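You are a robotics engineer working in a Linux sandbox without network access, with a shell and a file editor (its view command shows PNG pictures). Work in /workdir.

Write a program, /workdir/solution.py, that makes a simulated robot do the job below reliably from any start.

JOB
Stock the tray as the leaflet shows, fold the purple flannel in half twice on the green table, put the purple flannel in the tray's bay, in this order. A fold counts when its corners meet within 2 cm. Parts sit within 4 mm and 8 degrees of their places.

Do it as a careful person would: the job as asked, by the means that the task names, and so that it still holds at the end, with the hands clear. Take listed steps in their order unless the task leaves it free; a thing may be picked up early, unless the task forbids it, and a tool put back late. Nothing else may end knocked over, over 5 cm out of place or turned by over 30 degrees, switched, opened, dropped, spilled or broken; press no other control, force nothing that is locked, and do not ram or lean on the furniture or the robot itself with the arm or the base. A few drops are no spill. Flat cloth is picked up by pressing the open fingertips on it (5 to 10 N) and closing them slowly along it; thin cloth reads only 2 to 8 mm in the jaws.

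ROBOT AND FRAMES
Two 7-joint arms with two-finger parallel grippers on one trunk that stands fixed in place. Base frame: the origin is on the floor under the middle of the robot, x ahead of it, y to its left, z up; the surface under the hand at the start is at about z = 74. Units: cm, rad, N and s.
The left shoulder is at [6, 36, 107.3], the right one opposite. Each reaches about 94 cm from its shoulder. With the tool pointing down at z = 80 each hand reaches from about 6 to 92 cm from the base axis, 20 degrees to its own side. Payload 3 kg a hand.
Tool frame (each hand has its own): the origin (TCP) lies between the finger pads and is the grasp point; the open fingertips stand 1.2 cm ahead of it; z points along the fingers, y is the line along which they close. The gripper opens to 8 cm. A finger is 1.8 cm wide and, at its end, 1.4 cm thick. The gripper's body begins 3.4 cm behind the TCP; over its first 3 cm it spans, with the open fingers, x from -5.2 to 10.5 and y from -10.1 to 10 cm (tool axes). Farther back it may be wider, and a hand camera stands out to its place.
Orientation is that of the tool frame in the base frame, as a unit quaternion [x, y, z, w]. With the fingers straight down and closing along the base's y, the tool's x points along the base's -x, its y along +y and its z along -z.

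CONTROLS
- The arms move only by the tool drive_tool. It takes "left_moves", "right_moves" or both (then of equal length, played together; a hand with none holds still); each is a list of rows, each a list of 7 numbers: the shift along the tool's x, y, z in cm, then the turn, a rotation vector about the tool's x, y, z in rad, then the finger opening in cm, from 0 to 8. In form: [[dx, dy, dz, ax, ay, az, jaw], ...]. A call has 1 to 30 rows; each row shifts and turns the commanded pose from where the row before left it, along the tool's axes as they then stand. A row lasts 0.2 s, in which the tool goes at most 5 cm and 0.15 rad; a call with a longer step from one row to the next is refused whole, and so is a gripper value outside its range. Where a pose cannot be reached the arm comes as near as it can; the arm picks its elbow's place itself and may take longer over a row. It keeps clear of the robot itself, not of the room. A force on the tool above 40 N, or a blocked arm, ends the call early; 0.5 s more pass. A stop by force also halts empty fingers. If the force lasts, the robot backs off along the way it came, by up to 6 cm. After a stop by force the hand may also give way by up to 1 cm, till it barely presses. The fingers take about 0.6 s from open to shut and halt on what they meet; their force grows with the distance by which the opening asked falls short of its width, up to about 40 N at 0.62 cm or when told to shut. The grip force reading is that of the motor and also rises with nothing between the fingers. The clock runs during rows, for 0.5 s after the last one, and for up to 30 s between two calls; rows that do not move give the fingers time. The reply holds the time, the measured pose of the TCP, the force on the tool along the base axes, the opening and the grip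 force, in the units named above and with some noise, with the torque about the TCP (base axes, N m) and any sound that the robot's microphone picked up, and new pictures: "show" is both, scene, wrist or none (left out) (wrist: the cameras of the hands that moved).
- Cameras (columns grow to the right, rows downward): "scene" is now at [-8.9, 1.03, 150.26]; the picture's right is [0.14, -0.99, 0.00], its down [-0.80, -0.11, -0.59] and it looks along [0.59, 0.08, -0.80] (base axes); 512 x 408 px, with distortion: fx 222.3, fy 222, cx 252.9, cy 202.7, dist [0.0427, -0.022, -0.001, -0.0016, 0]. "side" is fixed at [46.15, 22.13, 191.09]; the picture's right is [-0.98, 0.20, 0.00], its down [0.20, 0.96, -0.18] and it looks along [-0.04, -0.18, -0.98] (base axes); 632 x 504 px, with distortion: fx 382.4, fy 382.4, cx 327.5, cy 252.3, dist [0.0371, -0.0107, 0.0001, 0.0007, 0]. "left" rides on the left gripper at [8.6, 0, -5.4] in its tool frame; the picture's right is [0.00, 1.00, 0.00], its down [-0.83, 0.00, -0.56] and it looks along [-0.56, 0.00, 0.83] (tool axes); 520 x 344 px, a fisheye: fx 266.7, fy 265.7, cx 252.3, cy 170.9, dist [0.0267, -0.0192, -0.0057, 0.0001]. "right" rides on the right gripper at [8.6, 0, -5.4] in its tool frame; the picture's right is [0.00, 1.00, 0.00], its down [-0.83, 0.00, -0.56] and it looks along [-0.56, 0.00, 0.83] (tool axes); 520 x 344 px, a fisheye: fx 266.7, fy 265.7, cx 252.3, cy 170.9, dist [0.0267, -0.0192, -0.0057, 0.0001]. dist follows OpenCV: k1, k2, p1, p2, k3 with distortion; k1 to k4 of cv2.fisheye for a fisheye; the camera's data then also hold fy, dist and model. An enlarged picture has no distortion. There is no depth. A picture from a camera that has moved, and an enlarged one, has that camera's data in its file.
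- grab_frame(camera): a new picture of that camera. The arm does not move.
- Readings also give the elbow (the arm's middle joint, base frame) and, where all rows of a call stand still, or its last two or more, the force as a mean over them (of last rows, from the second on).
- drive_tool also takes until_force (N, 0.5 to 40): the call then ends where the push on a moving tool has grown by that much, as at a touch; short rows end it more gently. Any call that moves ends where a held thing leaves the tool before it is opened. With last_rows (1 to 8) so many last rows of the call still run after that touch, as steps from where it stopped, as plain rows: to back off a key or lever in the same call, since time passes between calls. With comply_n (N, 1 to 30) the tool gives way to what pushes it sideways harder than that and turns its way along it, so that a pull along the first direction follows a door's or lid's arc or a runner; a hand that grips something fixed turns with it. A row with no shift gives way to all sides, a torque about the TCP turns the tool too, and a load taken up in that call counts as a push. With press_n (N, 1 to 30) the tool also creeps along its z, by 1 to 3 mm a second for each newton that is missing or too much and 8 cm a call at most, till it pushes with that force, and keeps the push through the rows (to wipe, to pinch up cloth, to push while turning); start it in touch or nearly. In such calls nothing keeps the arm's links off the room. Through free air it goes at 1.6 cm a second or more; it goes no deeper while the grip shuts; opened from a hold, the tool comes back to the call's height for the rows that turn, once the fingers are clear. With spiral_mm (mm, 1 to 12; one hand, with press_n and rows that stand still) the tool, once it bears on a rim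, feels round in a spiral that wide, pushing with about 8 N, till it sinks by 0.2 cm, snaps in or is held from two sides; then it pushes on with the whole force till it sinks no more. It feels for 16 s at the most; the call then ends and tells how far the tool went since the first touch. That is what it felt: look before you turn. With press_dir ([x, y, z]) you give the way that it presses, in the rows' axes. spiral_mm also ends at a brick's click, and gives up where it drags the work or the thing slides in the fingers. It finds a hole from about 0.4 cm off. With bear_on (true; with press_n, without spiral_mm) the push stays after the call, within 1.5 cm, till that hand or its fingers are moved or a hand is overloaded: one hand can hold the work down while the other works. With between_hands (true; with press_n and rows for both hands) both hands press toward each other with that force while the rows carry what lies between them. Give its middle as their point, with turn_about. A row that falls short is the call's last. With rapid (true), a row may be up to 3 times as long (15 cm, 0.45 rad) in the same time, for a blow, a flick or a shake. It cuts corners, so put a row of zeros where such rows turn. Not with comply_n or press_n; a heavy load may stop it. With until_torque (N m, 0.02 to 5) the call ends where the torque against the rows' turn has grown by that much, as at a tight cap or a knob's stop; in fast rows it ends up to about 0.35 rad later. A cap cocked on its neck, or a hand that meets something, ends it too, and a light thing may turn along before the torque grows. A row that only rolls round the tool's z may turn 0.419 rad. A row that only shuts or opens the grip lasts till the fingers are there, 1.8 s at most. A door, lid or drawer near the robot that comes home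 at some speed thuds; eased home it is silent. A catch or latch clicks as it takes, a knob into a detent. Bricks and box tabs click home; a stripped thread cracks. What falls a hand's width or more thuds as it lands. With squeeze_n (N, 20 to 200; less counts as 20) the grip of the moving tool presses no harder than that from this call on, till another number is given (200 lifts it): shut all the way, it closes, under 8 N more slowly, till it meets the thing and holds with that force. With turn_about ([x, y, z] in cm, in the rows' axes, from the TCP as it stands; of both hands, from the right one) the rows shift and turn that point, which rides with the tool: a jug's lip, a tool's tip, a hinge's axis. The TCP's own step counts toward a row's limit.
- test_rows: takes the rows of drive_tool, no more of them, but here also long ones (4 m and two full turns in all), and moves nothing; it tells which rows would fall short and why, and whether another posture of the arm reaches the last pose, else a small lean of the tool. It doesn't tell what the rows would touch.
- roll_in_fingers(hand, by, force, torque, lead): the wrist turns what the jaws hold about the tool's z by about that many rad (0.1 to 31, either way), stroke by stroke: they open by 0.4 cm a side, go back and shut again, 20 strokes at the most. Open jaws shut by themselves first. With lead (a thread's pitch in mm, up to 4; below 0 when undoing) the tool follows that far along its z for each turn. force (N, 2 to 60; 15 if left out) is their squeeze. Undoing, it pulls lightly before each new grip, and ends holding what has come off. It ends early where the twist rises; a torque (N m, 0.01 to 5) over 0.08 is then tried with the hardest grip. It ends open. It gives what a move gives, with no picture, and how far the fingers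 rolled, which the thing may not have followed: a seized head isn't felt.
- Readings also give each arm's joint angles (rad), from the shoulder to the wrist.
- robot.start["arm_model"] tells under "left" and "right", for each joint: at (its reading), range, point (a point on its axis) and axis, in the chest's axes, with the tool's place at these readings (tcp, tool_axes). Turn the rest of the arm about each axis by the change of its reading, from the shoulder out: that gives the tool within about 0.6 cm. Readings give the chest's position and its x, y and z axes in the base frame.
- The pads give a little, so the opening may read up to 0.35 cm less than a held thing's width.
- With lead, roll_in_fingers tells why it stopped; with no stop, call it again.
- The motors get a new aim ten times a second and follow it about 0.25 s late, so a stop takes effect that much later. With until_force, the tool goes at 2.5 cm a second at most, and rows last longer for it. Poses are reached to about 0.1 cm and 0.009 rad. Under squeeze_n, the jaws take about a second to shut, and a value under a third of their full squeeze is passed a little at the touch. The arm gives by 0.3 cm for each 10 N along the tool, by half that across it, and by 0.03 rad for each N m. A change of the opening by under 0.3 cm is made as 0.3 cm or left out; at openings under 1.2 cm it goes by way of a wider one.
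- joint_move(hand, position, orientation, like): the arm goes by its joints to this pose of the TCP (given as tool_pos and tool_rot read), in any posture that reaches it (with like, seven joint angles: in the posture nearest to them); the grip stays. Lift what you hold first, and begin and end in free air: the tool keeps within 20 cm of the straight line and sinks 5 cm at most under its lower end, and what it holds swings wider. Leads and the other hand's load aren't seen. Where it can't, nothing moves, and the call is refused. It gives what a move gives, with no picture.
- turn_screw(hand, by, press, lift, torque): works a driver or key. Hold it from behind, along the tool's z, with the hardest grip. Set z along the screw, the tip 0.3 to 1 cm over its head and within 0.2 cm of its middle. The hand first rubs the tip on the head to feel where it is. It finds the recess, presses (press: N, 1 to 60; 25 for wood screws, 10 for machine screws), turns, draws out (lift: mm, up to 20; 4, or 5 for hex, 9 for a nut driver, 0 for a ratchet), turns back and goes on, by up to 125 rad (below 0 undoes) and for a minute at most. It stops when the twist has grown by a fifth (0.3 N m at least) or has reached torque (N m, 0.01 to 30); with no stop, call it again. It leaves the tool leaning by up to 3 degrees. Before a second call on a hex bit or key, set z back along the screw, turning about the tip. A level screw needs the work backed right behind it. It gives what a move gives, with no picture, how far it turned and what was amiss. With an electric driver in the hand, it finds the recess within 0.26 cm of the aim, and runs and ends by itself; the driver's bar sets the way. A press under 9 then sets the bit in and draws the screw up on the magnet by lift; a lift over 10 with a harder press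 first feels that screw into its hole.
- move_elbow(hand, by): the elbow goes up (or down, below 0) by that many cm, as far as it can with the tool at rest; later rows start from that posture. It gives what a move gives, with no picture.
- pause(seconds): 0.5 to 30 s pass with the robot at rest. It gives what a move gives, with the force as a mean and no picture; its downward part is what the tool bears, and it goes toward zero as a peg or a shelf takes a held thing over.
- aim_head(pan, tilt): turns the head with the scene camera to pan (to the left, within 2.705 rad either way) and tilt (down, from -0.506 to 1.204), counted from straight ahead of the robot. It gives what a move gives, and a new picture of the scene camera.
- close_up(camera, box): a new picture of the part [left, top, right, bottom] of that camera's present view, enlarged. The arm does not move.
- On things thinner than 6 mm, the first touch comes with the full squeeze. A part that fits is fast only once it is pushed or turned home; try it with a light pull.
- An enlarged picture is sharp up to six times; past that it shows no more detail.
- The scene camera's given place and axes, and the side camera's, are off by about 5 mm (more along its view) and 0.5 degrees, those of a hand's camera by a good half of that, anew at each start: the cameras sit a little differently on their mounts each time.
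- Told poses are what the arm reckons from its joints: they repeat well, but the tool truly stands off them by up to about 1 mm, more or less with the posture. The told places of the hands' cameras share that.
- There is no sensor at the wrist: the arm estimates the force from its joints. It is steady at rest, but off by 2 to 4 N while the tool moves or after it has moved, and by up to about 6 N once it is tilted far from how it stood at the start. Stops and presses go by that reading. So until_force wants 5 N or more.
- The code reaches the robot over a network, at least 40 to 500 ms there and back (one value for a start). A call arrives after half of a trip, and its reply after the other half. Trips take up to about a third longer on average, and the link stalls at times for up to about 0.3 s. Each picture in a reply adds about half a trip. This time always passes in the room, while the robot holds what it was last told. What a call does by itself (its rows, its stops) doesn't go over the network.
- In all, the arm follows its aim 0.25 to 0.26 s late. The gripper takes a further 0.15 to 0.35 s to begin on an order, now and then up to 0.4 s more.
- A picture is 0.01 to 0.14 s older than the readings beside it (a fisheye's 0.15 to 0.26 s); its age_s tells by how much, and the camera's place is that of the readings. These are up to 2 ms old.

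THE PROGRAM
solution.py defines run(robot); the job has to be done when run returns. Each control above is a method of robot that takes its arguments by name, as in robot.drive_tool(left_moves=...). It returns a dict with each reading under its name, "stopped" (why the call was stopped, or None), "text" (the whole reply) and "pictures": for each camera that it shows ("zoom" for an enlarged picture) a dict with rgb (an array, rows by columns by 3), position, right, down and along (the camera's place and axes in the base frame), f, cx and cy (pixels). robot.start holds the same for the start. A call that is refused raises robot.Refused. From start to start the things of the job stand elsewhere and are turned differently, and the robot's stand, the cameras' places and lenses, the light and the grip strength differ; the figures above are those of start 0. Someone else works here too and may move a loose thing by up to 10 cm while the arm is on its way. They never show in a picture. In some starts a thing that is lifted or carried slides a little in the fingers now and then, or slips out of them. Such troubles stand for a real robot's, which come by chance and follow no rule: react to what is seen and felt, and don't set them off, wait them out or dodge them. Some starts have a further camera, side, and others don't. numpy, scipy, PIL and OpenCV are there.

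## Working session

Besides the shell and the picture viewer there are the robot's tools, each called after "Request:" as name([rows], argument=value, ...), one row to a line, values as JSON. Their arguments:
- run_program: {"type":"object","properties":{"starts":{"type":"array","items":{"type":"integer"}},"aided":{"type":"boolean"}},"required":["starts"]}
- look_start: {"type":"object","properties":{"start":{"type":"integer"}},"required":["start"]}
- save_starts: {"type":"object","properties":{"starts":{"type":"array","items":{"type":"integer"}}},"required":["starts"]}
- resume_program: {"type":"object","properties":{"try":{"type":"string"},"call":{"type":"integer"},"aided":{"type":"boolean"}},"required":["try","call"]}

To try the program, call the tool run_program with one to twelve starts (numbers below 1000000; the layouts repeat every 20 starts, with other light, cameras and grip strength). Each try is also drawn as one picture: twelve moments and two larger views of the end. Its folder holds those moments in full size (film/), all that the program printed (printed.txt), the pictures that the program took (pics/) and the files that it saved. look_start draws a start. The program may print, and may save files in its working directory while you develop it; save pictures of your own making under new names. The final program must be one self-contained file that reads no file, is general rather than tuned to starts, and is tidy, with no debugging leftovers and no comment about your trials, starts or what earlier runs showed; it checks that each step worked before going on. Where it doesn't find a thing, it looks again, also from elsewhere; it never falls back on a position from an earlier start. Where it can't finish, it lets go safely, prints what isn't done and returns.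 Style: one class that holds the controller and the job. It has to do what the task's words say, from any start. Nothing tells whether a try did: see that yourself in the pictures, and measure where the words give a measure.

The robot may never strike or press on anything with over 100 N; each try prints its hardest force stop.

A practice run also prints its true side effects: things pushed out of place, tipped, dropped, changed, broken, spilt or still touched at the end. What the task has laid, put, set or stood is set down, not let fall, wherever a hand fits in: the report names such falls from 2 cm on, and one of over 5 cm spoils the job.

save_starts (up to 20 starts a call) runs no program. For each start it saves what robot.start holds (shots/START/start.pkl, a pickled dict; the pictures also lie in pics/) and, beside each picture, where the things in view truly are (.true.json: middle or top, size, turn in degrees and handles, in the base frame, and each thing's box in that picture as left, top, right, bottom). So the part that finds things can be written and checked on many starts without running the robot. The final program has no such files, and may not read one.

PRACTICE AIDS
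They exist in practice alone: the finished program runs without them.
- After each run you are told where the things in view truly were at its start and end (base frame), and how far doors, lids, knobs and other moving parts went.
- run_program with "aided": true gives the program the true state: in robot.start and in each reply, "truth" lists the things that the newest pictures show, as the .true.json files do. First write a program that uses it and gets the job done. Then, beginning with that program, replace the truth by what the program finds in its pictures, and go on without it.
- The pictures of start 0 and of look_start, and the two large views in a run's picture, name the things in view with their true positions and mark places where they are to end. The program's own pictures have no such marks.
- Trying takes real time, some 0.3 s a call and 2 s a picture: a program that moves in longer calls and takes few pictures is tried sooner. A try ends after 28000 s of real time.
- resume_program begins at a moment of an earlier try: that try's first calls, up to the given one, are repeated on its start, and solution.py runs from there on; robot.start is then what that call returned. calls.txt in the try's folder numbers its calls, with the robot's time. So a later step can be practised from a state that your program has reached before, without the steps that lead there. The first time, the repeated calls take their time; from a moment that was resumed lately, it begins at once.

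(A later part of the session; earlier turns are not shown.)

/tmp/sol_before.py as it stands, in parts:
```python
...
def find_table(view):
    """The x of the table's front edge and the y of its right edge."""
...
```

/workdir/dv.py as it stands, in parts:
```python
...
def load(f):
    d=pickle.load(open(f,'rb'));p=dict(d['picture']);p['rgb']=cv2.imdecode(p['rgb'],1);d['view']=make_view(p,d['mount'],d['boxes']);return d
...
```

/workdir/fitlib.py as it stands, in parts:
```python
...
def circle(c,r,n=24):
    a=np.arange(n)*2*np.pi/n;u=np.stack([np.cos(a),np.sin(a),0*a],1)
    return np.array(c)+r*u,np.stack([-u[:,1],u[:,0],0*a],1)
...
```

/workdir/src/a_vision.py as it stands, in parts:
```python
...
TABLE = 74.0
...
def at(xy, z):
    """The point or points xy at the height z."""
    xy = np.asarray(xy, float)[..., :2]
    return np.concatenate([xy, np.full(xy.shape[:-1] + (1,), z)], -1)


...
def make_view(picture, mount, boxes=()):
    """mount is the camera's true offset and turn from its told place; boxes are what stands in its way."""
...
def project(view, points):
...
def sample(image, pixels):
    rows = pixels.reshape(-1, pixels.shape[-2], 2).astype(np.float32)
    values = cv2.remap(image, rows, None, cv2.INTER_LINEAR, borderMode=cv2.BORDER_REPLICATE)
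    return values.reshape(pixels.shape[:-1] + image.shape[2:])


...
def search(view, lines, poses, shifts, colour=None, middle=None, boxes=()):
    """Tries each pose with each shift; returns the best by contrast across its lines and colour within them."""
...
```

View /workdir/shots/14/pics/000_scene.png

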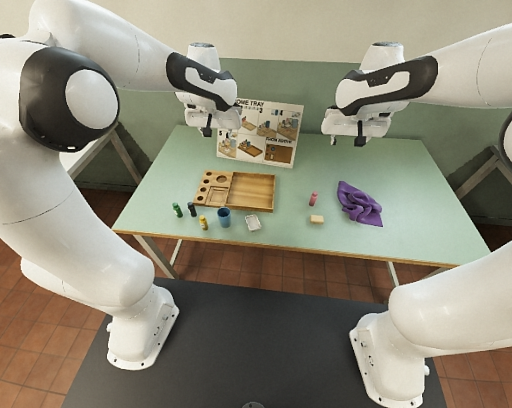

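```bash
cd /workdir; sed -n 140,330p src/a_vision.py
```

```text
    wall = [ring(half[0], half[1], min(half[1], 0.8 if half[0] > half[1] else 9), z, 16)
            for z in np.linspace(0, height, int(height) + 2)]
    return SimpleNamespace(pieces=pieces, rims=rims, half=half, height=height, round=half[0] == half[1],
                           low=np.array([-half[0], -half[1], 0]), high=np.array([*half, height]),
                           middle=np.array([0, 0, height / 2]), skin=np.vstack(wall))


BOTTLE = make_shape([[disc(1.25, 0), disc(1.32, 0.1), disc(1.32, 6), disc(1, 6.7)], [disc(1, 6.7), disc(1, 8)]],
                    [disc(1, 8)], (1.33, 1.33), 8)
TUMBLER = make_shape([[disc(2.45, 0), disc(2.7, 8)]], [disc(2.7, 8), disc(2.44, 8)], (2.7, 2.7), 8)
DISH = make_shape([[ring(3.5, 2.3, 0.8, 0), ring(3.65, 2.45, 0.9, 0.25), ring(3.7, 2.5, 0.9, 2)]],
                  [ring(3.7, 2.5, 0.9, 2), ring(3.44, 2.24, 0.65, 2)], (3.7, 2.5), 2)
SOAP = make_shape([[ring(2.8 - inset, 1.8 - inset, 0.6 - inset, z) for inset, z in
                    ((0.45, 0), (0.13, 0.13), (0, 0.45), (0, 1.95), (0.13, 2.27), (0.45, 2.4))]], [], (2.8, 1.8), 2.4)
BOTTLES = ('yellow', 'black', 'pink', 'green')
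SHAPES = {**dict.fromkeys(BOTTLES, BOTTLE), 'tumbler': TUMBLER, 'dish': DISH, 'soap': SOAP}
LABEL_ARC, LABEL_RADIUS, LABEL_LOW, LABEL_HIGH = 75, 1.35, 2.5, 5.5

# The tray's frame lies under its middle, with x from the front to the back and the bottles' holes toward +y.
FLOOR, DECK, WALL = 0.6, 2.2, 2.8
HOLES = [(x, 15.1) for x in (-8.1, -2.7, 2.7, 8.1)]
TUMBLER_HOLE, RECESS, BAY = (5.2, 8.1), (-5.0, 8.12), (0.0, -7.15)
TRAY_EDGES = joined(
    [trace(disc(1.43, DECK) + at(hole, 0), 20) for hole in HOLES]
    + [trace(disc(2.6, DECK) + at(TUMBLER_HOLE, 0), 32),
       trace(ring(3.82, 2.64, 0, 1.4, 4) + at(RECESS, 0), 28),
       trace(at([(-10.9, 17.9), (10.9, 17.9), (10.9, 4)], DECK), 28, closed=False),
       trace(at([(-11, 3), (-11, -18), (11, -18), (11, 3)], WALL), 45, closed=False),
       trace(at([(-10.45, -17), (-10.45, 3.05), (10, 3.05)], WALL), 28, closed=False),
       trace(at([(-10.9, 12.4), (0, 12.4), (0, 3.8)], DECK), 28, closed=False)])
TRAY_BLOCKS = (((-11, 12.4, 0), (11, 18, DECK)), ((0, 3, 0), (11, 12.4, DECK)), ((-11, 3, 0), (0, 12.4, 1.4)))
TRAY_SKIN = np.vstack([trace(at([(-11, 3.4), (-11, -18), (11, -18), (11, 3.4)], WALL), 90)[0],
                       at(grid(span(11, 1), np.arange(13, 18.5)), DECK).reshape(-1, 3),
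                       at(grid(np.arange(12), np.arange(4, 13)), DECK).reshape(-1, 3),
                       at(grid(np.arange(-11, 0), np.arange(4, 13)), 1.4).reshape(-1, 3)])

# The leaflet's frame lies at the middle of its foot, with x toward its back; FACE turns that frame into its face.
FACE = pose(turn=(0, 28, 0))
FACE_HALF, FACE_HEIGHT = 21.0, 29.8
FACE_CORNERS = apply(FACE, [(0, FACE_HALF, 0), (0, -FACE_HALF, 0), (0, -FACE_HALF, FACE_HEIGHT),
                            (0, FACE_HALF, FACE_HEIGHT)])
LEAFLET_SKIN = apply(FACE, grid([0], span(FACE_HALF, 1.5), np.linspace(0, FACE_HEIGHT, 21)).reshape(-1, 3))

SIDE = 30.0
OUTLINE_STEP = 0.2

# Mean and spread of log(red / green), log(blue / green) and log(brightness), each taken relative to the table's.
COLOURS = {
    'table': ((0, 0, -0.1), (0.04, 0.05, 0.45)),
    'yellow': ((0.26, -0.9, 0.15), (0.07, 0.25, 0.4)),
    'black': ((0.07, 0.06, -1.25), (0.07, 0.1, 0.4)),
    'pink': ((0.5, 0.18, 0.15), (0.15, 0.08, 0.35)),
    'green': ((-0.45, -0.38, -0.35), (0.17, 0.13, 0.45)),
    'tumbler': ((-0.35, 0.35, -0.6), (0.22, 0.16, 0.8)),
    'dish': ((0.11, 0.08, 0.25), (0.04, 0.05, 0.3)),
    'soap': ((0.19, -0.12, 0.35), (0.04, 0.06, 0.28)),
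    'wood': ((0.35, -0.4, -0.1), (0.09, 0.14, 0.55)),
    'flannel': ((0.38, 0.6, -0.5), (0.12, 0.17, 0.7)),
    'floor': ((0.6, -0.08, -0.6), (0.12, 0.1, 0.45)),
}
TABLE_COLOUR = np.array([-0.09, -0.17, 5.05])


def hand_boxes(X, gap):
    """Boxes around the fingers, then the palm, then the rest of a hand at X."""
    boxes = []
    for wide, thick, near, far in ((0.95, 1.5, -0.6, 1.2), (1.05, 2.1, -1.8, -0.6), (1.1, 2.7, -3.4, -1.8)):
        boxes.append((X, (-wide, gap / 2, near), (wide, gap / 2 + thick, far)))
        boxes.append((X, (-wide, -gap / 2 - thick, near), (wide, -gap / 2, far)))
    return boxes + [(X, (-3.2, -10.2, -12), (3.2, 10.2, -3.4)), (X, (-5.2, -5, -22), (5.2, 5, -3.4)),
                    (X, (0, -5, -12), (10.5, 5, -3.4))]


# ---------------------------------------------------------------- pictures

def log_colour(rgb):
    """log(red / green), log(blue / green) and log(brightness), allowing for how colours pale near full white."""
    red, green, blue = np.moveaxis(np.log(np.asarray(rgb, np.float32) + 6), -1, 0)
    level = np.maximum(np.maximum(red, green), blue)
    paling = np.float32(np.interp(level, (5.35, 5.5, 5.56), (1, 0.78, 0.55)))
    return np.stack([(red - green) / paling, (blue - green) / paling, level], -1)


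def relative_colour(view):
    """The picture's colours relative to that of the green table, which takes the camera's cast out."""
    colour = log_colour(cv2.GaussianBlur(view.rgb, (0, 0), 0.6))
    points = at(grid(np.arange(35, 100), np.arange(-70, 60)), TABLE)
    on_table = sample(colour, project(view, points))[in_sight(view, points)]
    casts = grid(span(0.18, 0.02), span(0.2, 0.02), [0]).reshape(-1, 3)
    counts = (abs(on_table[::3, None] - TABLE_COLOUR - casts) < (0.03, 0.05, 0.9)).all(-1).sum(0) + 1
    table = np.float32(TABLE_COLOUR + casts[(counts * np.exp(-0.5 * (norm(casts, axis=1) / 0.09) ** 2)).argmax()])
    for colours, width in ((on_table, (0.05, 0.08, 0.9)), (on_table, (0.05, 0.08, 0.6)), (colour, (0.04, 0.07, 0.5))):
        green = colours[(abs(colours - table) < width).all(-1)]
        if len(green) > 100:
            table = np.median(green, axis=0)
    return colour - table


def colour_maps(colour):
    """For each colour of the job, how likely each pixel is to show it."""
    odds = {name: np.exp(-0.5 * (((colour - np.float32(mean)) / np.float32(spread)) ** 2).sum(-1))
            for name, (mean, spread) in COLOURS.items()}
    total = sum(odds.values()) + 0.003
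    return {name: odd / total for name, odd in odds.items()}


def make_view(picture, mount, boxes=()):
    """mount is the camera's true offset and turn from its told place; boxes are what stands in its way."""
    rgb = np.ascontiguousarray(picture['rgb'], np.uint8)
    view = SimpleNamespace(picture=picture, rgb=rgb, mount=mount, boxes=list(boxes),
                           tone=cv2.GaussianBlur(np.sqrt(rgb.astype(np.float32) / 255 + 0.01), (0, 0), 0.8))
    view.eye = camera_frame(view)[0]
    view.colour = relative_colour(view)
    view.colours = colour_maps(view.colour)
    return view


def camera_frame(view):
    told = np.array([view.picture[axis] for axis in ('right', 'down', 'along')], float)
    return view.picture['position'] + view.mount[:3] @ told, pose(turn=view.mount[3:])[:3, :3] @ told


def project(view, points):
    eye, axes = camera_frame(view)
    x, y, z = np.moveaxis((np.asarray(points, float) - eye) @ axes.T, -1, 0)
    lens = view.picture
    k = lens.get('dist')
    if lens.get('model') == 'fisheye':
        r = np.hypot(x, y) + 1e-9
        t = np.minimum(np.arctan2(r, z), 1.4)
        scale = t * (1 + t ** 2 * (k[0] + t ** 2 * (k[1] + t ** 2 * (k[2] + t ** 2 * k[3])))) / r
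        a, b = x * scale, y * scale
    else:
        a, b = x / np.maximum(z, 0.1), y / np.maximum(z, 0.1)
        if k is not None:
            r2 = np.minimum(a * a + b * b, 3)
            scale = 1 + r2 * (k[0] + r2 * (k[1] + r2 * k[4]))
            a, b = (a * scale + 2 * k[2] * a * b + k[3] * (r2 + 2 * a * a),
                    b * scale + k[2] * (r2 + 2 * b * b) + 2 * k[3] * a * b)
    return np.stack([lens['cx'] + lens['f'] * a, lens['cy'] + lens.get('fy', lens['f']) * b], -1)


def sample(image, pixels):
    rows = pixels.reshape(-1, pixels.shape[-2], 2).astype(np.float32)
    values = cv2.remap(image, rows, None, cv2.INTER_LINEAR, borderMode=cv2.BORDER_REPLICATE)
    return values.reshape(pixels.shape[:-1] + image.shape[2:])


def in_picture(view, pixels):
    return ((pixels > 4) & (pixels < np.array(view.rgb.shape[1::-1]) - 5)).all(-1)


def in_sight(view, points, boxes=()):
    return in_picture(view, project(view, points)) & ~hidden(view.eye, points, view.boxes + list(boxes))


def share(view, name, points, boxes=()):
    """How likely the view shows that colour at each point; zero where it can't see the point."""
    return sample(view.colours[name], project(view, points)) * in_sight(view, points, boxes)


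def pixels_and_normals(view, points, tangents):
    pixels = project(view, points)
    along = unit(project(view, points + 0.05 * tangents) - pixels)
    return pixels, np.stack([-along[:, 1], along[:, 0]], 1)


def nearest_edges(view, points, tangents, reach):
    """For points of a line, the picture's edge within reach pixels across it: places, normals and weights."""
    pixels, normals = pixels_and_normals(view, points, tangents)
    offsets = span(reach + 1, 0.5)
    across = pixels[:, None] + offsets[None, :, None] * normals[:, None]
    along = normals[:, None, ::-1] * (1, -1)
    profile = sum(sample(view.tone, across + step * along) for step in (-1.5, 0, 1.5)) / 3
    slope = norm(profile[:, 2:] - profile[:, :-2], axis=-1)
    before, here, after, offsets = slope[:, :-2], slope[:, 1:-1], slope[:, 2:], offsets[2:-2]
    merit = here * np.exp(-0.5 * (offsets / reach) ** 2) * (here >= before) * (here >= after)
    best = np.arange(len(points)), merit.argmax(1)
    bend = np.minimum(before[best] - 2 * here[best] + after[best], -1e-6)
    shift = offsets[best[1]] + np.clip(0.25 * (before[best] - after[best]) / bend, -0.5, 0.5)
    return pixels + shift[:, None] * normals, normals, np.minimum(here[best] / 0.03, 1) * (merit[best] > 0)


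def fit_edges(views, lines, place, spread, reaches, boxes=()):
    """Robust least squares of a model's lines on the edges in the views.

    place(x) gives the model's pose for the parameters x, which are expected at zero within spread, and
    lines(view, pose) its lines. Returns x and the share of the lines in sight that found their edge.
    """
    spread = np.array(spread, float)
    x, support = np.zeros(len(spread)), 0.0
```

```bash
cd /workdir; cat > t35.py <<'E'
from dv import *
import json,os
def cases():
    for run in sorted(glob.glob('runs/0[23]*_start*')):
        F=sorted(glob.glob(run+'/d*.pkl'))
        if not F: continue
        try: d=load(F[-1])
        except Exception as e: continue
        if d['name']=='cloth' and d['picture'].get('model')!='fisheye' and d['view'].rgb.shape[1]==512: yield run,d['view'],d['tray'][:2,3]
    for s in sorted(glob.glob('shots/*')):
        st=pickle.load(open(s+'/start.pkl','rb'));T=json.load(open(glob.glob(s+'/**/*scene*.true.json',recursive=True)[0]));T=T if isinstance(T,list) else T['things']
        yield s,make_view(st['pictures']['scene'],np.zeros(6),[]),np.array([t for t in T if t['name']=='welcome tray'][0]['centre'][:2])
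if __name__=='__main__':
  n=0
  for name,v,tr in cases():
    e=find_table(v)-(tr-(26,101));n+=1
    if abs(e).max()>2.5: print(name,e.round(1))
  print(n)
E
python3 t35.py
```

```text
runs/030_start76 [-0.1 19.6]
runs/030_start79 [ 0.  26.9]
runs/030_start80 [ 0.1 35.9]
runs/030_start84 [-19.4   9.9]
runs/030_start85 [-0.1  4.8]
runs/035_start94 [-0.4 45. ]
shots/100 [-1.4  4. ]
shots/105 [0.6 5. ]
shots/116 [-0.4 10.5]
shots/117 [-0.4  7.5]
shots/118 [0.6 6. ]
shots/18 [-1.4  4.5]
shots/5 [0.6 4. ]
64
```

```bash
cd /workdir; cat > t36.py <<'E'
from t35 import *
out=[]
for name,v,tr in cases():
    if re.search('030_start(76|80|84)|035_start94|shots/116|035_start87',name):
        im=v.rgb.copy()
        for q in project(v,at(np.array([(tr[0]-26,tr[1]-101),(tr[0]-6,tr[1]-101),(tr[0]+14,tr[1]-101),(tr[0]-26,tr[1]-61)]),TABLE)): cv2.circle(im,tuple(int(t) for t in q),2,(255,0,0),-1)
        out.append(im)
        P=at(np.array([(tr[0]-16,y) for y in np.arange(tr[1]-50,tr[1]-115,-8)]),TABLE);print(name,sample(v.colour,project(v,P)[None])[0].round(2).tolist())
cv2.imwrite('v/a.png',np.vstack([np.hstack(out[:3]),np.hstack(out[3:6])])[...,::-1])
E
python3 t36.py
```

```text
runs/030_start76 [[0.009999999776482582, -0.0, 0.1899999976158142], [0.009999999776482582, 0.0, 0.25], [0.009999999776482582, 0.0, 0.25], [0.009999999776482582, -0.0, 0.28999999165534973], [0.10000000149011612, 0.10000000149011612, 0.30000001192092896], [0.11999999731779099, 0.11999999731779099, 0.4000000059604645], [0.10999999940395355, 0.12999999523162842, 0.44999998807907104], [0.10000000149011612, 0.14000000059604645, 0.47999998927116394], [0.10999999940395355, 0.14000000059604645, 0.47999998927116394]]
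runs/030_start80 [[0.4099999964237213, 0.6100000143051147, -0.15000000596046448], [-0.0, -0.009999999776482582, 0.15000000596046448], [0.11999999731779099, 0.10000000149011612, 0.25], [0.10999999940395355, 0.10999999940395355, 0.30000001192092896], [0.11999999731779099, 0.10999999940395355, 0.3799999952316284], [0.10999999940395355, 0.11999999731779099, 0.4300000071525574], [0.10999999940395355, 0.12999999523162842, 0.4399999976158142], [0.10000000149011612, 0.11999999731779099, 0.4399999976158142], [0.09000000357627869, 0.10999999940395355, 0.4399999976158142]]
runs/030_start84 [[0.009999999776482582, 0.009999999776482582, 0.03999999910593033], [0.009999999776482582, 0.019999999552965164, 0.07999999821186066], [0.029999999329447746, 0.029999999329447746, 0.10999999940395355], [0.019999999552965164, 0.029999999329447746, 0.11999999731779099], [0.019999999552965164, 0.029999999329447746, 0.10999999940395355], [0.019999999552965164, 0.019999999552965164, 0.10000000149011612], [0.07999999821186066, 0.07999999821186066, 0.03999999910593033], [0.07999999821186066, 0.07999999821186066, 0.029999999329447746], [0.09000000357627869, 0.07000000029802322, -0.019999999552965164]]
runs/035_start87 [[0.009999999776482582, -0.009999999776482582, 0.2800000011920929], [0.0, 0.0, 0.28999999165534973], [0.009999999776482582, 0.019999999552965164, 0.3499999940395355], [0.009999999776482582, 0.019999999552965164, 0.36000001430511475], [0.019999999552965164, 0.029999999329447746, 0.38999998569488525], [0.009999999776482582, 0.009999999776482582, 0.4000000059604645], [0.009999999776482582, 0.029999999329447746, 0.4399999976158142], [0.3799999952316284, -0.09000000357627869, -0.9300000071525574], [0.4300000071525574, -0.019999999552965164, -0.9399999976158142]]
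runs/035_start94 [[-0.029999999329447746, 0.11999999731779099, 0.5099999904632568], [0.0, 0.1599999964237213, 0.5299999713897705], [0.03999999910593033, 0.17000000178813934, 0.5299999713897705], [0.05000000074505806, 0.17000000178813934, 0.5299999713897705], [0.05000000074505806, 0.17000000178813934, 0.5299999713897705], [0.029999999329447746, 0.17000000178813934, 0.5299999713897705], [0.009999999776482582, 0.14000000059604645, 0.5299999713897705], [0.009999999776482582, 0.14000000059604645, 0.5299999713897705], [0.019999999552965164, 0.15000000596046448, 0.5199999809265137]]
shots/116 [[0.0, 0.0, 0.10999999940395355], [0.0, -0.0, 0.12999999523162842], [0.009999999776482582, 0.0, 0.15000000596046448], [0.0, -0.0, 0.15000000596046448], [0.019999999552965164, 0.0, 0.1599999964237213], [0.05999999865889549, 0.019999999552965164, 0.20999999344348907], [0.09000000357627869, 0.15000000596046448, 0.800000011920929], [0.11999999731779099, 0.14000000059604645, 0.7799999713897705], [0.14000000059604645, 0.11999999731779099, 0.6800000071525574]]
```

View /workdir/v/a.png

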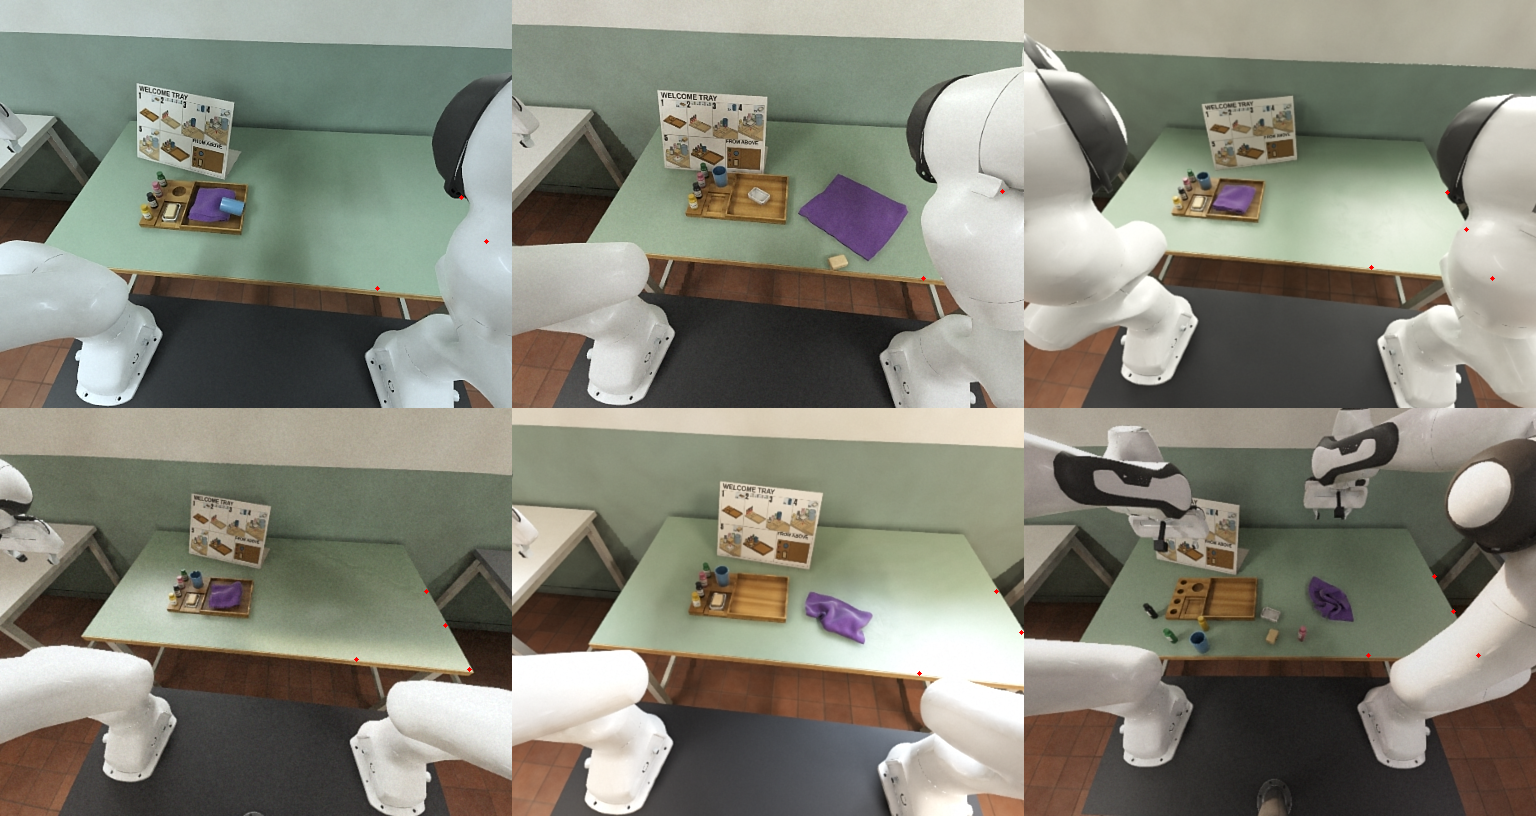

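```bash
cd /workdir; for r in runs/035_* runs/030_* runs/039_*; do grep -a -B1 "^state 2\|  box" $r/log.txt | grep -a -o "GAP.*\|^state 2.*\|  box.*" | paste - - | sed "s/^/${r#runs/} /" | cut -c1-150; done | grep -a -v "\-[12][0-9]\.[0-9]* *\]$"; cat ed.py; cat runs/039_start77/log.txt | cut -c1-170 | head -60
```

```text
035_start120 GAP 2.02	state 2 t 574.5 area 242 [15.66 16.6 ] fill 0.93 [0. 0.]
035_start86 state 2 t 2295.9 area 216 [15.46 15.41] fill 0.91 [0. 0.]	
035_start87 state 2 t 534.7 area 243 [15.66 16.13] fill 0.96 [-12.06 -20.62]	GAP 2.06
035_start87 state 2 t 571.1 area 229 [15.36 16.79] fill 0.89 [0. 0.]	
035_start88 state 2 t 1093.7 area 234 [16.01 15.49] fill 0.94 [-13.22 -20.18]	GAP 1.00
035_start88 state 2 t 1136.4 area 228 [16.26 15.57] fill 0.90 [0. 0.]	
035_start89 state 2 t 555.2 area 233 [15.54 15.72] fill 0.95 [-11.69 -21.84]	GAP 1.71
035_start89 state 2 t 584.3 area 228 [15.38 15.65] fill 0.95 [-11.48 -23.32]	GAP 2.55
035_start89 state 2 t 618.0 area 240 [15.88 16.48] fill 0.92 [0. 0.]	
035_start90 GAP 2.02	state 2 t 806.7 area 230 [15.94 15.74] fill 0.92 [0. 0.]
035_start91 GAP 2.69	state 2 t 603.9 area 243 [16.28 16.35] fill 0.91 [0. 0.]
035_start92 state 2 t 519.7 area 240 [15.51 16.1 ] fill 0.96 [-11.55 -21.31]	GAP 19.10
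035_start92 state 2 t 556.9 area 289 [16.35 23.21] fill 0.76 [ 0.   -5.21]	GAP 0.92
035_start92 state 2 t 765.0 area 236 [15.52 15.71] fill 0.97 [-11.59 -20.22]	GAP 10.97
035_start92 state 2 t 804.5 area 242 [15.68 19.59] fill 0.79 [ 0.   -0.97]	GAP 2.02
035_start92 state 2 t 1209.5 area 244 [15.47 16.55] fill 0.95 [-12.31 -24.27]	GAP 3.01
035_start92 state 2 t 1247.3 area 240 [16.83 15.92] fill 0.90 [0.1 0. ]	GAP 3.00
035_start92 state 2 t 1264.5 area 241 [16.39 16.18] fill 0.91 [0. 0.]	
035_start93 state 2 t 710.4 area 236 [15.26 15.98] fill 0.97 [ -3.73 -20.77]	GAP 2.34
035_start93 state 2 t 746.9 area 246 [16.28 16.42] fill 0.92 [0. 0.]	
035_start95 state 2 t 546.7 area 238 [15.24 16.18] fill 0.96 [ -9.37 -23.45]	GAP 2.47
035_start95 state 2 t 581.5 area 240 [16.26 15.96] fill 0.93 [0. 0.]	
035_start96 state 2 t 572.6 area 241 [15.87 16.1 ] fill 0.94 [ -4.1  -22.97]	GAP 1.66
035_start96 state 2 t 1274.3 area 220 [15.18 16.35] fill 0.89 [0. 0.]	
030_start75 GAP 1.58	state 2 t 664.6 area 222 [15.92 15.08] fill 0.92 [0. 0.]
030_start76 GAP 1.80	state 2 t 1626.4 area 237 [16.15 15.76] fill 0.93 [0. 0.]
030_start77 GAP 4.03	state 2 t 1082.2 area 221 [16.31 15.09] fill 0.90 [0. 0.]
030_start79 GAP 2.66	state 2 t 1198.1 area 236 [15.67 16.8 ] fill 0.90 [0.   0.28]
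030_start79 GAP 2.50	state 2 t 1215.6 area 235 [15.81 16.54] fill 0.90 [0. 0.]
030_start81 GAP 1.73	state 2 t 790.8 area 239 [15.6 16.6] fill 0.92 [0. 0.]
030_start82 GAP 1.66	state 2 t 1009.1 area 230 [15.78 15.97] fill 0.91 [0. 0.]
030_start83 GAP 1.58	state 2 t 576.7 area 239 [15.58 16.44] fill 0.93 [0. 0.]
030_start84 GAP 1.25	state 2 t 969.2 area 232 [15.57 16.06] fill 0.93 [0. 0.]
039_start77   box [ 46.12 -10.33] [15.   15.76] 1.4498088359832764	  box [ 61.4  -11.79] [15.36 16.06] 177.98401641845703
039_start77   box [60.42 17.09] [15.77 16.17] -179.054680287838	  box [60.49 17.02] [15.79 16.16] -179.1103338599205
039_start77   box [62.08 13.74] [16.99 17.49] -175.27985429763794	  box [62.22 13.52] [17.25 17.38] -175.3938798904419
def sub(f,a,b):
    f='/workdir/src/'+f;s=open(f).read();assert s.count(a)==1,(f,a[:60],s.count(a));open(f,'w').write(s.replace(a,b))
RESTORE runs/030_start77 0.05
  see open 0.27 own [[39.0, -4.2, 76.8], [39.2, -3.1, 76.7], [38.8, -3.4, 74.9], [38.7, -3.5, 74.3]] GAP 1.12
  before G1.12 [38.7 -3.5  0.3] [0.1 0.1 0.6] [0.5 0.4 2.4] [ 0.3 -0.7  2.5] gap 8.0 z35.41 1.2
   box [ 46.12 -10.33] [15.   15.76] 1.4498088359832764
WIPE z3.02 [-1.9, 0.7, 4.3]
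   f [-1.8, -1.1, 3.7]
  after  G1.26 [ 67.8 -18.9   0.3] [0.  0.  0.6] [-0.4 -0.1  2.5] [0.  1.1 2.5] gap 6.0 z11.87 0.7
  see open 0.27 own [[67.8, -17.8, 76.8], [67.4, -19.0, 76.8], [67.8, -18.9, 74.9], [67.8, -18.9, 74.3]] GAP 1.26
  before G1.26 [ 67.8 -18.9   0.3] [0.  0.  0.6] [0.4 0.1 2.5] [ 0.  -1.1  2.5] gap 8.0 z35.02 2.4
   box [ 61.4  -11.79] [15.36 16.06] 177.98401641845703
CARRY 5.5 12 [(-14, 12), (-11, 12), (-8.2, 12), (-5.6, 8), (-3.5, 5)]
  hover open 0.27 own [[67.8, -17.8, 76.8], [67.4, -19.0, 76.8], [67.8, -18.9, 74.9], [67.8, -18.9, 74.3]]
    joints left [0.569, 0.682, 0.063, 1.7, 0.22, 0.656, 0.415]
    changed 0.00
    press 3.9 z2.17
    pinch 4 1.43 7.0 z2.16
  shut   G1.33 [ 67.5 -19.4   0.3] [-0.1 -0.   0.6] [0.3 0.2 2.4] [ 0.  -1.1  2.4] gap 1.43 z2.16 7.0
  go     G1.53 [67.1  2.4  1.1] [-0.1  0.7  1. ] [0.2 1.5 2.4] [-0.4  0.3  3.4] gap 1.33 z12.05 0.5
  go     G1.32 [67.1  7.2  0.9] [-0.2  0.3  0.5] [0.2 1.3 1.7] [-0.3  0.4  2.5] gap 1.33 z12.02 1.5
  go     G1.43 [67.2  9.6  0.9] [-0.1  0.4  0.6] [0.3 1.4 1.7] [-0.3  0.5  2.6] gap 1.33 z11.95 0.6
  go     G1.32 [67.2  9.6  0.9] [-0.1 -0.   0.7] [ 0.3 -0.2  2.5] [-0.2 -1.3  2.5] gap 1.33 z7.97 1.4
  go     G1.53 [67.2  9.6  0.9] [-0.1 -0.1  0.8] [ 0.3 -0.3  2.5] [-0.2 -1.5  2.4] gap 1.33 z5.04 1.5
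  after  G1.43 [67.2  9.6  0.9] [-0.1 -0.1  0.8] [ 0.3 -0.2  2.5] [-0.3 -1.4  2.4] gap 6.51 z15.19 0.9
  see open 0.26 own [[67.5, 11.0, 77.3], [66.9, 9.8, 77.4], [67.3, 9.7, 75.7], [67.2, 9.6, 74.9]] GAP 1.43
  before G1.43 [67.2  9.6  0.9] [-0.1 -0.1  0.8] [ 0.3 -0.2  2.5] [-0.3 -1.4  2.4] gap 8.0 z35.49 0.8
   box [60.42 17.09] [15.77 16.17] -179.054680287838
  see open 0.26 own [[67.5, 11.0, 77.3], [66.9, 9.8, 77.4], [67.3, 9.7, 75.7], [67.2, 9.6, 74.9]] GAP 1.43
  before G1.43 [67.2  9.6  0.9] [-0.1 -0.1  0.8] [ 0.3 -0.2  2.5] [-0.3 -1.4  2.4] gap 8.0 z35.38 1.9
   box [60.49 17.02] [15.79 16.16] -179.1103338599205
JOG [ 2.76 -4.63]
WIPE z3.63 [-1.3, -0.9, 2.9]
   f [-2.1, 1.7, 3.1]
  after  G3.98 [67.2  9.6  0.8] [-1.1  2.   0.1] [-1.8  3.5  1.4] [-2.8  2.2  1.5] gap 4.99 z12.58 2.1
  see open 0.28 own [[70.0, 7.4, 76.3], [69.1, 6.1, 76.2], [68.3, 7.6, 74.9], [67.2, 9.6, 74.8]] GAP 3.98
  before G3.98 [67.2  9.6  0.8] [-0.9  2.1  0.1] [-1.6  3.6  1.4] [-2.6  2.4  1.5] gap 8.0 z35.51 1.1
   box [62.08 13.74] [16.99 17.49] -175.27985429763794
JOG [ 1.6  -1.67]
WIPE z3.65 [-0.5, -0.7, 2.8]
   f [-3.1, 1.4, 3.1]
  after  G4.55 [67.2  9.6  0.8] [-1.   2.2  0.1] [-2.2  4.   1.1] [-3.1  2.9  1.3] gap 4.99 z12.64 2.3
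  see open 0.29 own [[70.5, 7.0, 76.1], [69.7, 5.8, 75.9], [68.4, 7.5, 74.9], [67.2, 9.6, 74.8]] GAP 4.55
  before G4.55 [67.2  9.6  0.8] [-1.   2.2  0.1] [-2.2  4.   1.1] [-3.1  2.9  1.3] gap 8.0 z35.33 0.4
   box [62.22 13.52] [17.25 17.38] -175.3938798904419
```

```bash
cd /workdir; cat ga.py; python3 ga.py runs/035_* runs/030_* | cut -c1-200
```

```text
# per-stage corner offsets: python3 ga.py runs...
import sys,re,numpy as np
np.set_printoptions(precision=1,suppress=True,linewidth=200)
for run in sys.argv[1:]:
    L=open(run+'/log.txt').read().splitlines();idx=None
    print('==',run[-11:])
    for i,l in enumerate(L):
        m=re.match(r'  see open \S+ own (\[\[.*\]\]) GAP (\S+)',l)
        if not m: continue
        C=np.array(eval(m[1]));st=[x for x in L[i+1:i+4] if x.startswith('state')];st=st[0][6] if st else '?'
        if st=='1':
            o=np.argsort(C[:,1]);R=sorted(o[:2],key=lambda k:C[k,2]);Lf=sorted(o[2:],key=lambda k:C[k,2]);idx=[Lf[0],Lf[1],R[1],R[0]]
            D=C[idx];print(' f1 gap',m[2],'L top-bot',D[1]-D[0],'R top-bot',D[2]-D[3],'z',D[:,2]-74,'len %.1f'%np.linalg.norm(D[0]-D[3]))
        elif idx:
            D=C[idx];print(' f2 gap',m[2],'at',D[0],'rel',*(D[1:]-D[0]))
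== 35_start120
 f1 gap 0.42 L top-bot [ 0.3 -0.1  0.5] R top-bot [-0.3  0.3  0.5] z [0.6 1.1 0.8 0.3] len 29.4
 f2 gap 1.52 at [38.  -7.1 74.3] rel [0.2 0.  0.5] [-0.1  0.6  2.1] [ 0.5 -0.8  3. ]
 f2 gap 1.22 at [37.9 -8.7 74.6] rel [-0.2 -0.5  0.4] [-0.8  0.2  1.1] [-0.1 -0.8  2.5]
 f2 gap 2.02 at [48.9 17.5 74.9] rel [-0.9  0.2  0.4] [-1.7  0.2  1. ] [-1.1 -1.7  2.7]
== 035_start86
 f1 gap 1.04 L top-bot [ 0.7 -0.4  1.9] R top-bot [ 1.  -0.3  1. ] z [0.3 2.2 1.3 0.3] len 29.1
 f2 gap 1.92 at [39.8  5.7 74.3] rel [ 0.4 -0.3  0.9] [0.6 0.8 1.5] [ 0.3 -1.1  2.8]
 f2 gap 1.43 at [52.3 29.9 74.9] rel [0.2 0.2 0.6] [0.4 1.3 0.4] [-0.2  0.   3. ]
== 035_start87
 f1 gap 0.91 L top-bot [ 0.6 -0.1  0.6] R top-bot [-0.1  0.9  1.9] z [0.3 0.9 2.2 0.3] len 29.7
 f2 gap 0.92 at [39.4  4.7 74.3] rel [0.2 0.  0.5] [0.  0.8 0.9] [ 0.2 -0.1  2. ]
 f2 gap 2.06 at [53.  25.  75.1] rel [-0.2  1.7  0.5] [-0.8  1.9  0.9] [-1.   0.7  2.4]
== 035_start88
 f1 gap 1.04 L top-bot [ 0.7 -0.2  0.6] R top-bot [0.3 1.  1.7] z [0.3 0.9 2.2 0.5] len 29.8
 f2 gap 0.57 at [38.3 -4.6 74.3] rel [ 0.4 -0.1  0.5] [ 0.1 -0.1  1.1] [ 0.  -0.5  2. ]
 f2 gap 1.00 at [53.4 15.7 74.9] rel [0.  0.9 0.5] [-0.4  0.5  1. ] [-0.8  0.3  1.5]
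== 035_start89
 f1 gap 0.85 L top-bot [ 0.5 -0.3  0.5] R top-bot [0.3 0.8 2.1] z [0.5 1.  2.4 0.3] len 29.7
 f2 gap 1.33 at [44.5 -1.9 74.3] rel [ 0.2 -0.2  0.5] [0.4 0.5 1. ] [ 0.1 -0.8  2.7]
 f2 gap 1.71 at [45.  -2.7 74.4] rel [-0.1 -0.7  0.5] [-0.2 -0.6  1.1] [-0.6 -1.6  3. ]
 f2 gap 2.55 at [58.2 22.8 74.9] rel [0.  0.  0.5] [-0.4 -0.2  1.1] [-1.1 -2.3  2.8]
== 035_start90
 f1 gap 0.85 L top-bot [-0.3  0.3  1.4] R top-bot [0.3 0.8 0.5] z [0.3 1.7 0.8 0.3] len 29.5
 f2 gap 1.30 at [38.7  3.  74.3] rel [-0.4  0.3  0.6] [-0.1  0.1  2.4] [-0.4 -1.   2.4]
 f2 gap 2.02 at [52.7 26.  74.9] rel [-0.5  0.9  0.2] [-1.   1.   1.3] [-1.2 -1.   1.9]
== 035_start91
 f1 gap 0.86 L top-bot [ 0.7 -0.5  1.6] R top-bot [0.6 0.4 0.5] z [0.3 1.9 0.8 0.3] len 29.7
 f2 gap 1.53 at [45.7 -6.6 74.3] rel [ 0.5 -0.3  0.6] [0.6 1.1 2.2] [-0.2 -0.2  2.2]
 f2 gap 2.69 at [57.7 17.  74.9] rel [ 0.  -0.5  0.6] [-0.5  0.6  1.1] [-1.2 -2.   2.1]
== 035_start92
 f1 gap 0.76 L top-bot [ 0.4 -0.2  0.6] R top-bot [0.3 0.7 1.8] z [0.3 0.9 2.3 0.5] len 29.5
 f2 gap 1.22 at [39.9 -5.6 74.3] rel [0.3 0.  0.5] [0.2 0.4 1.1] [ 0.  -0.8  2.3]
 f2 gap 19.10 at [53.9 -1.  77.2] rel [ 0.  19.1 -2.3] [-1.1 18.7 -1.8] [-1.7 16.9 -0.3]
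 f1 gap 1.22 L top-bot [0.9 0.6 0. ] R top-bot [-0.7  1.   0.2] z [0.3 0.3 1.3 1.1] len 29.4
 f2 gap 0.92 at [39.3 -5.1 74.3] rel [0.6 0.7 0. ] [0.  0.1 1.3] [0.4 0.1 1.8]
 f2 gap 10.97 at [55.   4.7 74.9] rel [-1.2 10.9  0.1] [-1.9  9.6  0.6] [-1.7  8.9  1.7]
 f1 gap 0.86 L top-bot [-0.5 -0.7  0.1] R top-bot [0.1 0.1 0.6] z [1.4 1.5 0.9 0.3] len 29.6
 f2 gap 2.02 at [ 39.6 -11.7  74.8] rel [-0.6 -0.9  0.1] [0.  0.6 1.8] [ 0.3 -1.4  1.8]
 f2 gap 3.01 at [54.  12.6 74.9] rel [-1.1 -0.7  0.3] [-1.   1.7  0.5] [-0.7 -1.3  2.2]
 f2 gap 3.00 at [53.9 12.6 74.9] rel [-1.1 -0.6  0.2] [-1.   1.7  0.6] [-1.1 -1.3  2. ]
== 035_start93
 f1 gap 0.64 L top-bot [-0.2  0.1  0.5] R top-bot [0.4 0.5 1.6] z [0.3 0.8 1.9 0.3] len 29.3
 f2 gap 1.53 at [37.7 -1.2 74.3] rel [-0.4  0.2  0.5] [-0.3  1.   0.9] [-0.6 -0.5  2.6]
 f2 gap 2.34 at [43.3 21.6 74.9] rel [-0.6  0.6  0.4] [-0.5  1.1  0.7] [-1.3 -1.1  2.6]
== 035_start94
== 035_start95
 f1 gap 0.63 L top-bot [0.5 0.  0.6] R top-bot [-0.2  0.6  0.6] z [0.3 0.9 0.9 0.3] len 29.4
 f2 gap 1.12 at [ 36.8 -13.   74.3] rel [0.3 0.  0.5] [0.3 0.4 2.3] [ 0.1 -0.7  2.4]
 f2 gap 2.47 at [48.1 12.3 74.9] rel [-0.3  0.   0.5] [-0.5  0.5  1.4] [-1.1 -1.9  2.7]
== 035_start96
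 f1 gap 1.08 L top-bot [ 0.6 -0.1  0.8] R top-bot [0.4 1.  1.8] z [0.5 1.3 2.5 0.7] len 29.5
 f2 gap 1.30 at [37.1  2.2 74.3] rel [0.4 0.  0.5] [0.4 0.9 1.2] [-0.1 -0.3  1.8]
 f2 gap 1.66 at [43.1 26.2 75.1] rel [0.1 0.1 0.6] [0.2 0.5 1.1] [-0.7 -0.9  2.1]
 f1 gap 0.90 L top-bot [0.5 0.2 0.5] R top-bot [0.  0.9 1.8] z [0.3 0.8 2.1 0.3] len 29.5
 f2 gap 1.14 at [37.3  3.4 74.3] rel [0.4 0.4 0.4] [0.3 1.1 0.8] [0.6 0.  2.9]
 f2 gap 1.70 at [43.8 25.7 74.9] rel [-1.4  0.7  1. ] [-1.3  1.   1.8] [-1.4 -0.7  3.7]
== 030_start74
== 030_start75
 f1 gap 2.64 L top-bot [0.9 0.4 1.6] R top-bot [1.3 2.3 0.5] z [0.3 1.9 0.8 0.3] len 29.7
 f2 gap 0.94 at [ 38.7 -11.8  74.3] rel [0.8 0.5 0.6] [0.4 0.6 2.4] [ 0.7 -0.1  2.5]
 f2 gap 1.58 at [51.  12.5 74.9] rel [0.4 0.7 0.1] [-0.9  1.3  1.1] [-0.5  0.6  1.8]
== 030_start76
 f1 gap 1.14 L top-bot [0.4 0.6 0.4] R top-bot [-0.3  1.1  0.5] z [0.6 1.  1.3 0.8] len 29.4
 f2 gap 0.81 at [36.3  2.1 74.4] rel [0.4 0.7 0.3] [0.  0.6 1.1] [0.3 0.2 1.9]
 f1 gap 2.41 L top-bot [0.9 1.4 0.6] R top-bot [ 1.8 -1.6  1.1] z [0.5 1.1 1.5 0.4] len 27.6
 f2 gap 2.64 at [37.8  5.6 74.4] rel [1.  1.4 0.7] [2.3 1.3 1.6] [0.4 0.9 1.9]
 f2 gap 1.80 at [43.5 27.6 75. ] rel [0.4 1.4 0.9] [1.  0.9 2.1] [-0.7  0.3  1.5]
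== 030_start77
 f1 gap 0.85 L top-bot [0.4 0.  1.8] R top-bot [0.3 0.8 0.5] z [0.3 2.1 0.8 0.3] len 29.5
 f2 gap 1.12 at [38.7 -3.5 74.3] rel [0.1 0.1 0.6] [0.5 0.4 2.4] [ 0.3 -0.7  2.5]
 f1 gap 1.58 L top-bot [1.5 0.5 0.5] R top-bot [0.4 1.5 1.9] z [0.3 0.8 2.3 0.4] len 29.6
 f2 gap 1.48 at [39.  -0.6 74.3] rel [1.3 0.7 0.5] [0.5 0.7 0.8] [ 0.2 -0.1  2.8]
 f2 gap 4.03 at [52.2 19.3 75.3] rel [ 2.   3.5 -0.4] [1.4 3.7 0.1] [0.9 3.5 2.4]
== 030_start78
 f1 gap 1.40 L top-bot [1.1 0.5 0.1] R top-bot [0.1 1.4 1.8] z [0.5 0.6 2.1 0.3] len 29.7
== 030_start79
 f1 gap 1.71 L top-bot [0.5 1.1 0.2] R top-bot [-0.2  1.7  1.6] z [0.7 0.9 2.2 0.6] len 29.3
 f1 gap 1.20 L top-bot [-1.2  0.1  1.2] R top-bot [-0.9  0.2  0.1] z [0.9 2.1 0.9 0.8] len 29.1
 f2 gap 1.64 at [39.6 -3.4 74.3] rel [-1.3  0.2  0.6] [-1.   1.3  1.8] [-0.4 -0.2  1.7]
 f2 gap 2.66 at [55.6 22.  74.9] rel [-1.3  1.2  0.9] [-1.5  2.2  2.3] [-1.   0.6  2.7]
 f2 gap 2.50 at [55.7 21.9 74.9] rel [-1.3  1.1  0.7] [-1.5  2.   2.2] [-1.   0.5  2.5]
== 030_start80
 f1 gap 1.93 L top-bot [1.8 0.7 0.7] R top-bot [0.9 1.2 0.7] z [0.3 1.  1.  0.3] len 28.1
== 030_start81
 f1 gap 1.28 L top-bot [-0.1 -0.2  1.5] R top-bot [ 0.8 -1.   0.1] z [0.3 1.8 0.4 0.3] len 28.6
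 f1 gap 1.14 L top-bot [0.  0.5 0.5] R top-bot [0.3 1.1 0.1] z [1.1 1.6 0.9 0.8] len 29.3
 f2 gap 1.49 at [48.5  1.8 74.3] rel [0.  0.5 0.4] [0.5 1.4 2. ] [0.  0.2 2. ]
 f2 gap 1.73 at [64.5 27.5 74.9] rel [-1.3  0.   0.2] [-1.4  0.9  1.2] [-1.7 -0.3  1.4]
== 030_start82
 f1 gap 1.12 L top-bot [ 0.4 -0.2  2. ] R top-bot [0.2 1.1 0.5] z [0.3 2.3 0.8 0.3] len 29.8
 f2 gap 1.10 at [38.4  1.5 74.3] rel [0.  0.  0.7] [0.4 0.3 2.4] [ 0.3 -0.8  2.5]
 f1 gap 1.30 L top-bot [1.1 0.7 0.3] R top-bot [ 0.5 -1.2  0.2] z [0.3 0.6 1.6 1.4] len 27.9
 f2 gap 1.39 at [39.3  4.  74.3] rel [0.9 0.7 0.2] [0.  0.1 1.7] [-0.4  0.2  1.2]
 f2 gap 1.66 at [53.5 27.4 74.9] rel [0.5 1.  0.1] [-0.6  0.3  1.4] [-1.   0.3  0.8]
== 030_start83
 f1 gap 1.49 L top-bot [0.6 0.8 0.1] R top-bot [ 1.  -1.1  0.5] z [0.7 0.8 0.8 0.3] len 28.2
 f2 gap 1.53 at [36.4  8.2 74.5] rel [0.5 0.8 0.2] [1.3 0.8 1.6] [0.3 1.1 1.8]
 f2 gap 1.58 at [49.8 32.9 74.9] rel [0.  0.5 0.5] [0.1 0.  1.7] [-1.4  0.5  1.5]
== 030_start84
 f1 gap 1.97 L top-bot [0.9 0.8 0. ] R top-bot [-1.   1.7  0.3] z [0.3 0.3 0.6 0.3] len 29.6
 f1 gap 1.75 L top-bot [0.9 0.9 0.3] R top-bot [-0.7  1.6  1.2] z [0.3 0.6 1.5 0.3] len 29.6
 f2 gap 1.96 at [36.7 10.4 74.3] rel [0.8 1.  0. ] [1.2 1.2 1.5] [1.9 0.5 2.3]
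 f2 gap 1.25 at [48.4 32.8 74.9] rel [0.5 0.8 0. ] [0.6 1.1 1.5] [0.7 0.8 2.8]
== 030_start85
 f1 gap 1.55 L top-bot [0.2 0.9 0.9] R top-bot [-0.4  1.5  1.6] z [0.3 1.2 1.9 0.3] len 29.0
 f2 gap 1.73 at [36.2 -3.2 74.3] rel [0.1 0.9 0.6] [-0.3  0.3  1.1] [ 0.4 -0.8  2.9]
```

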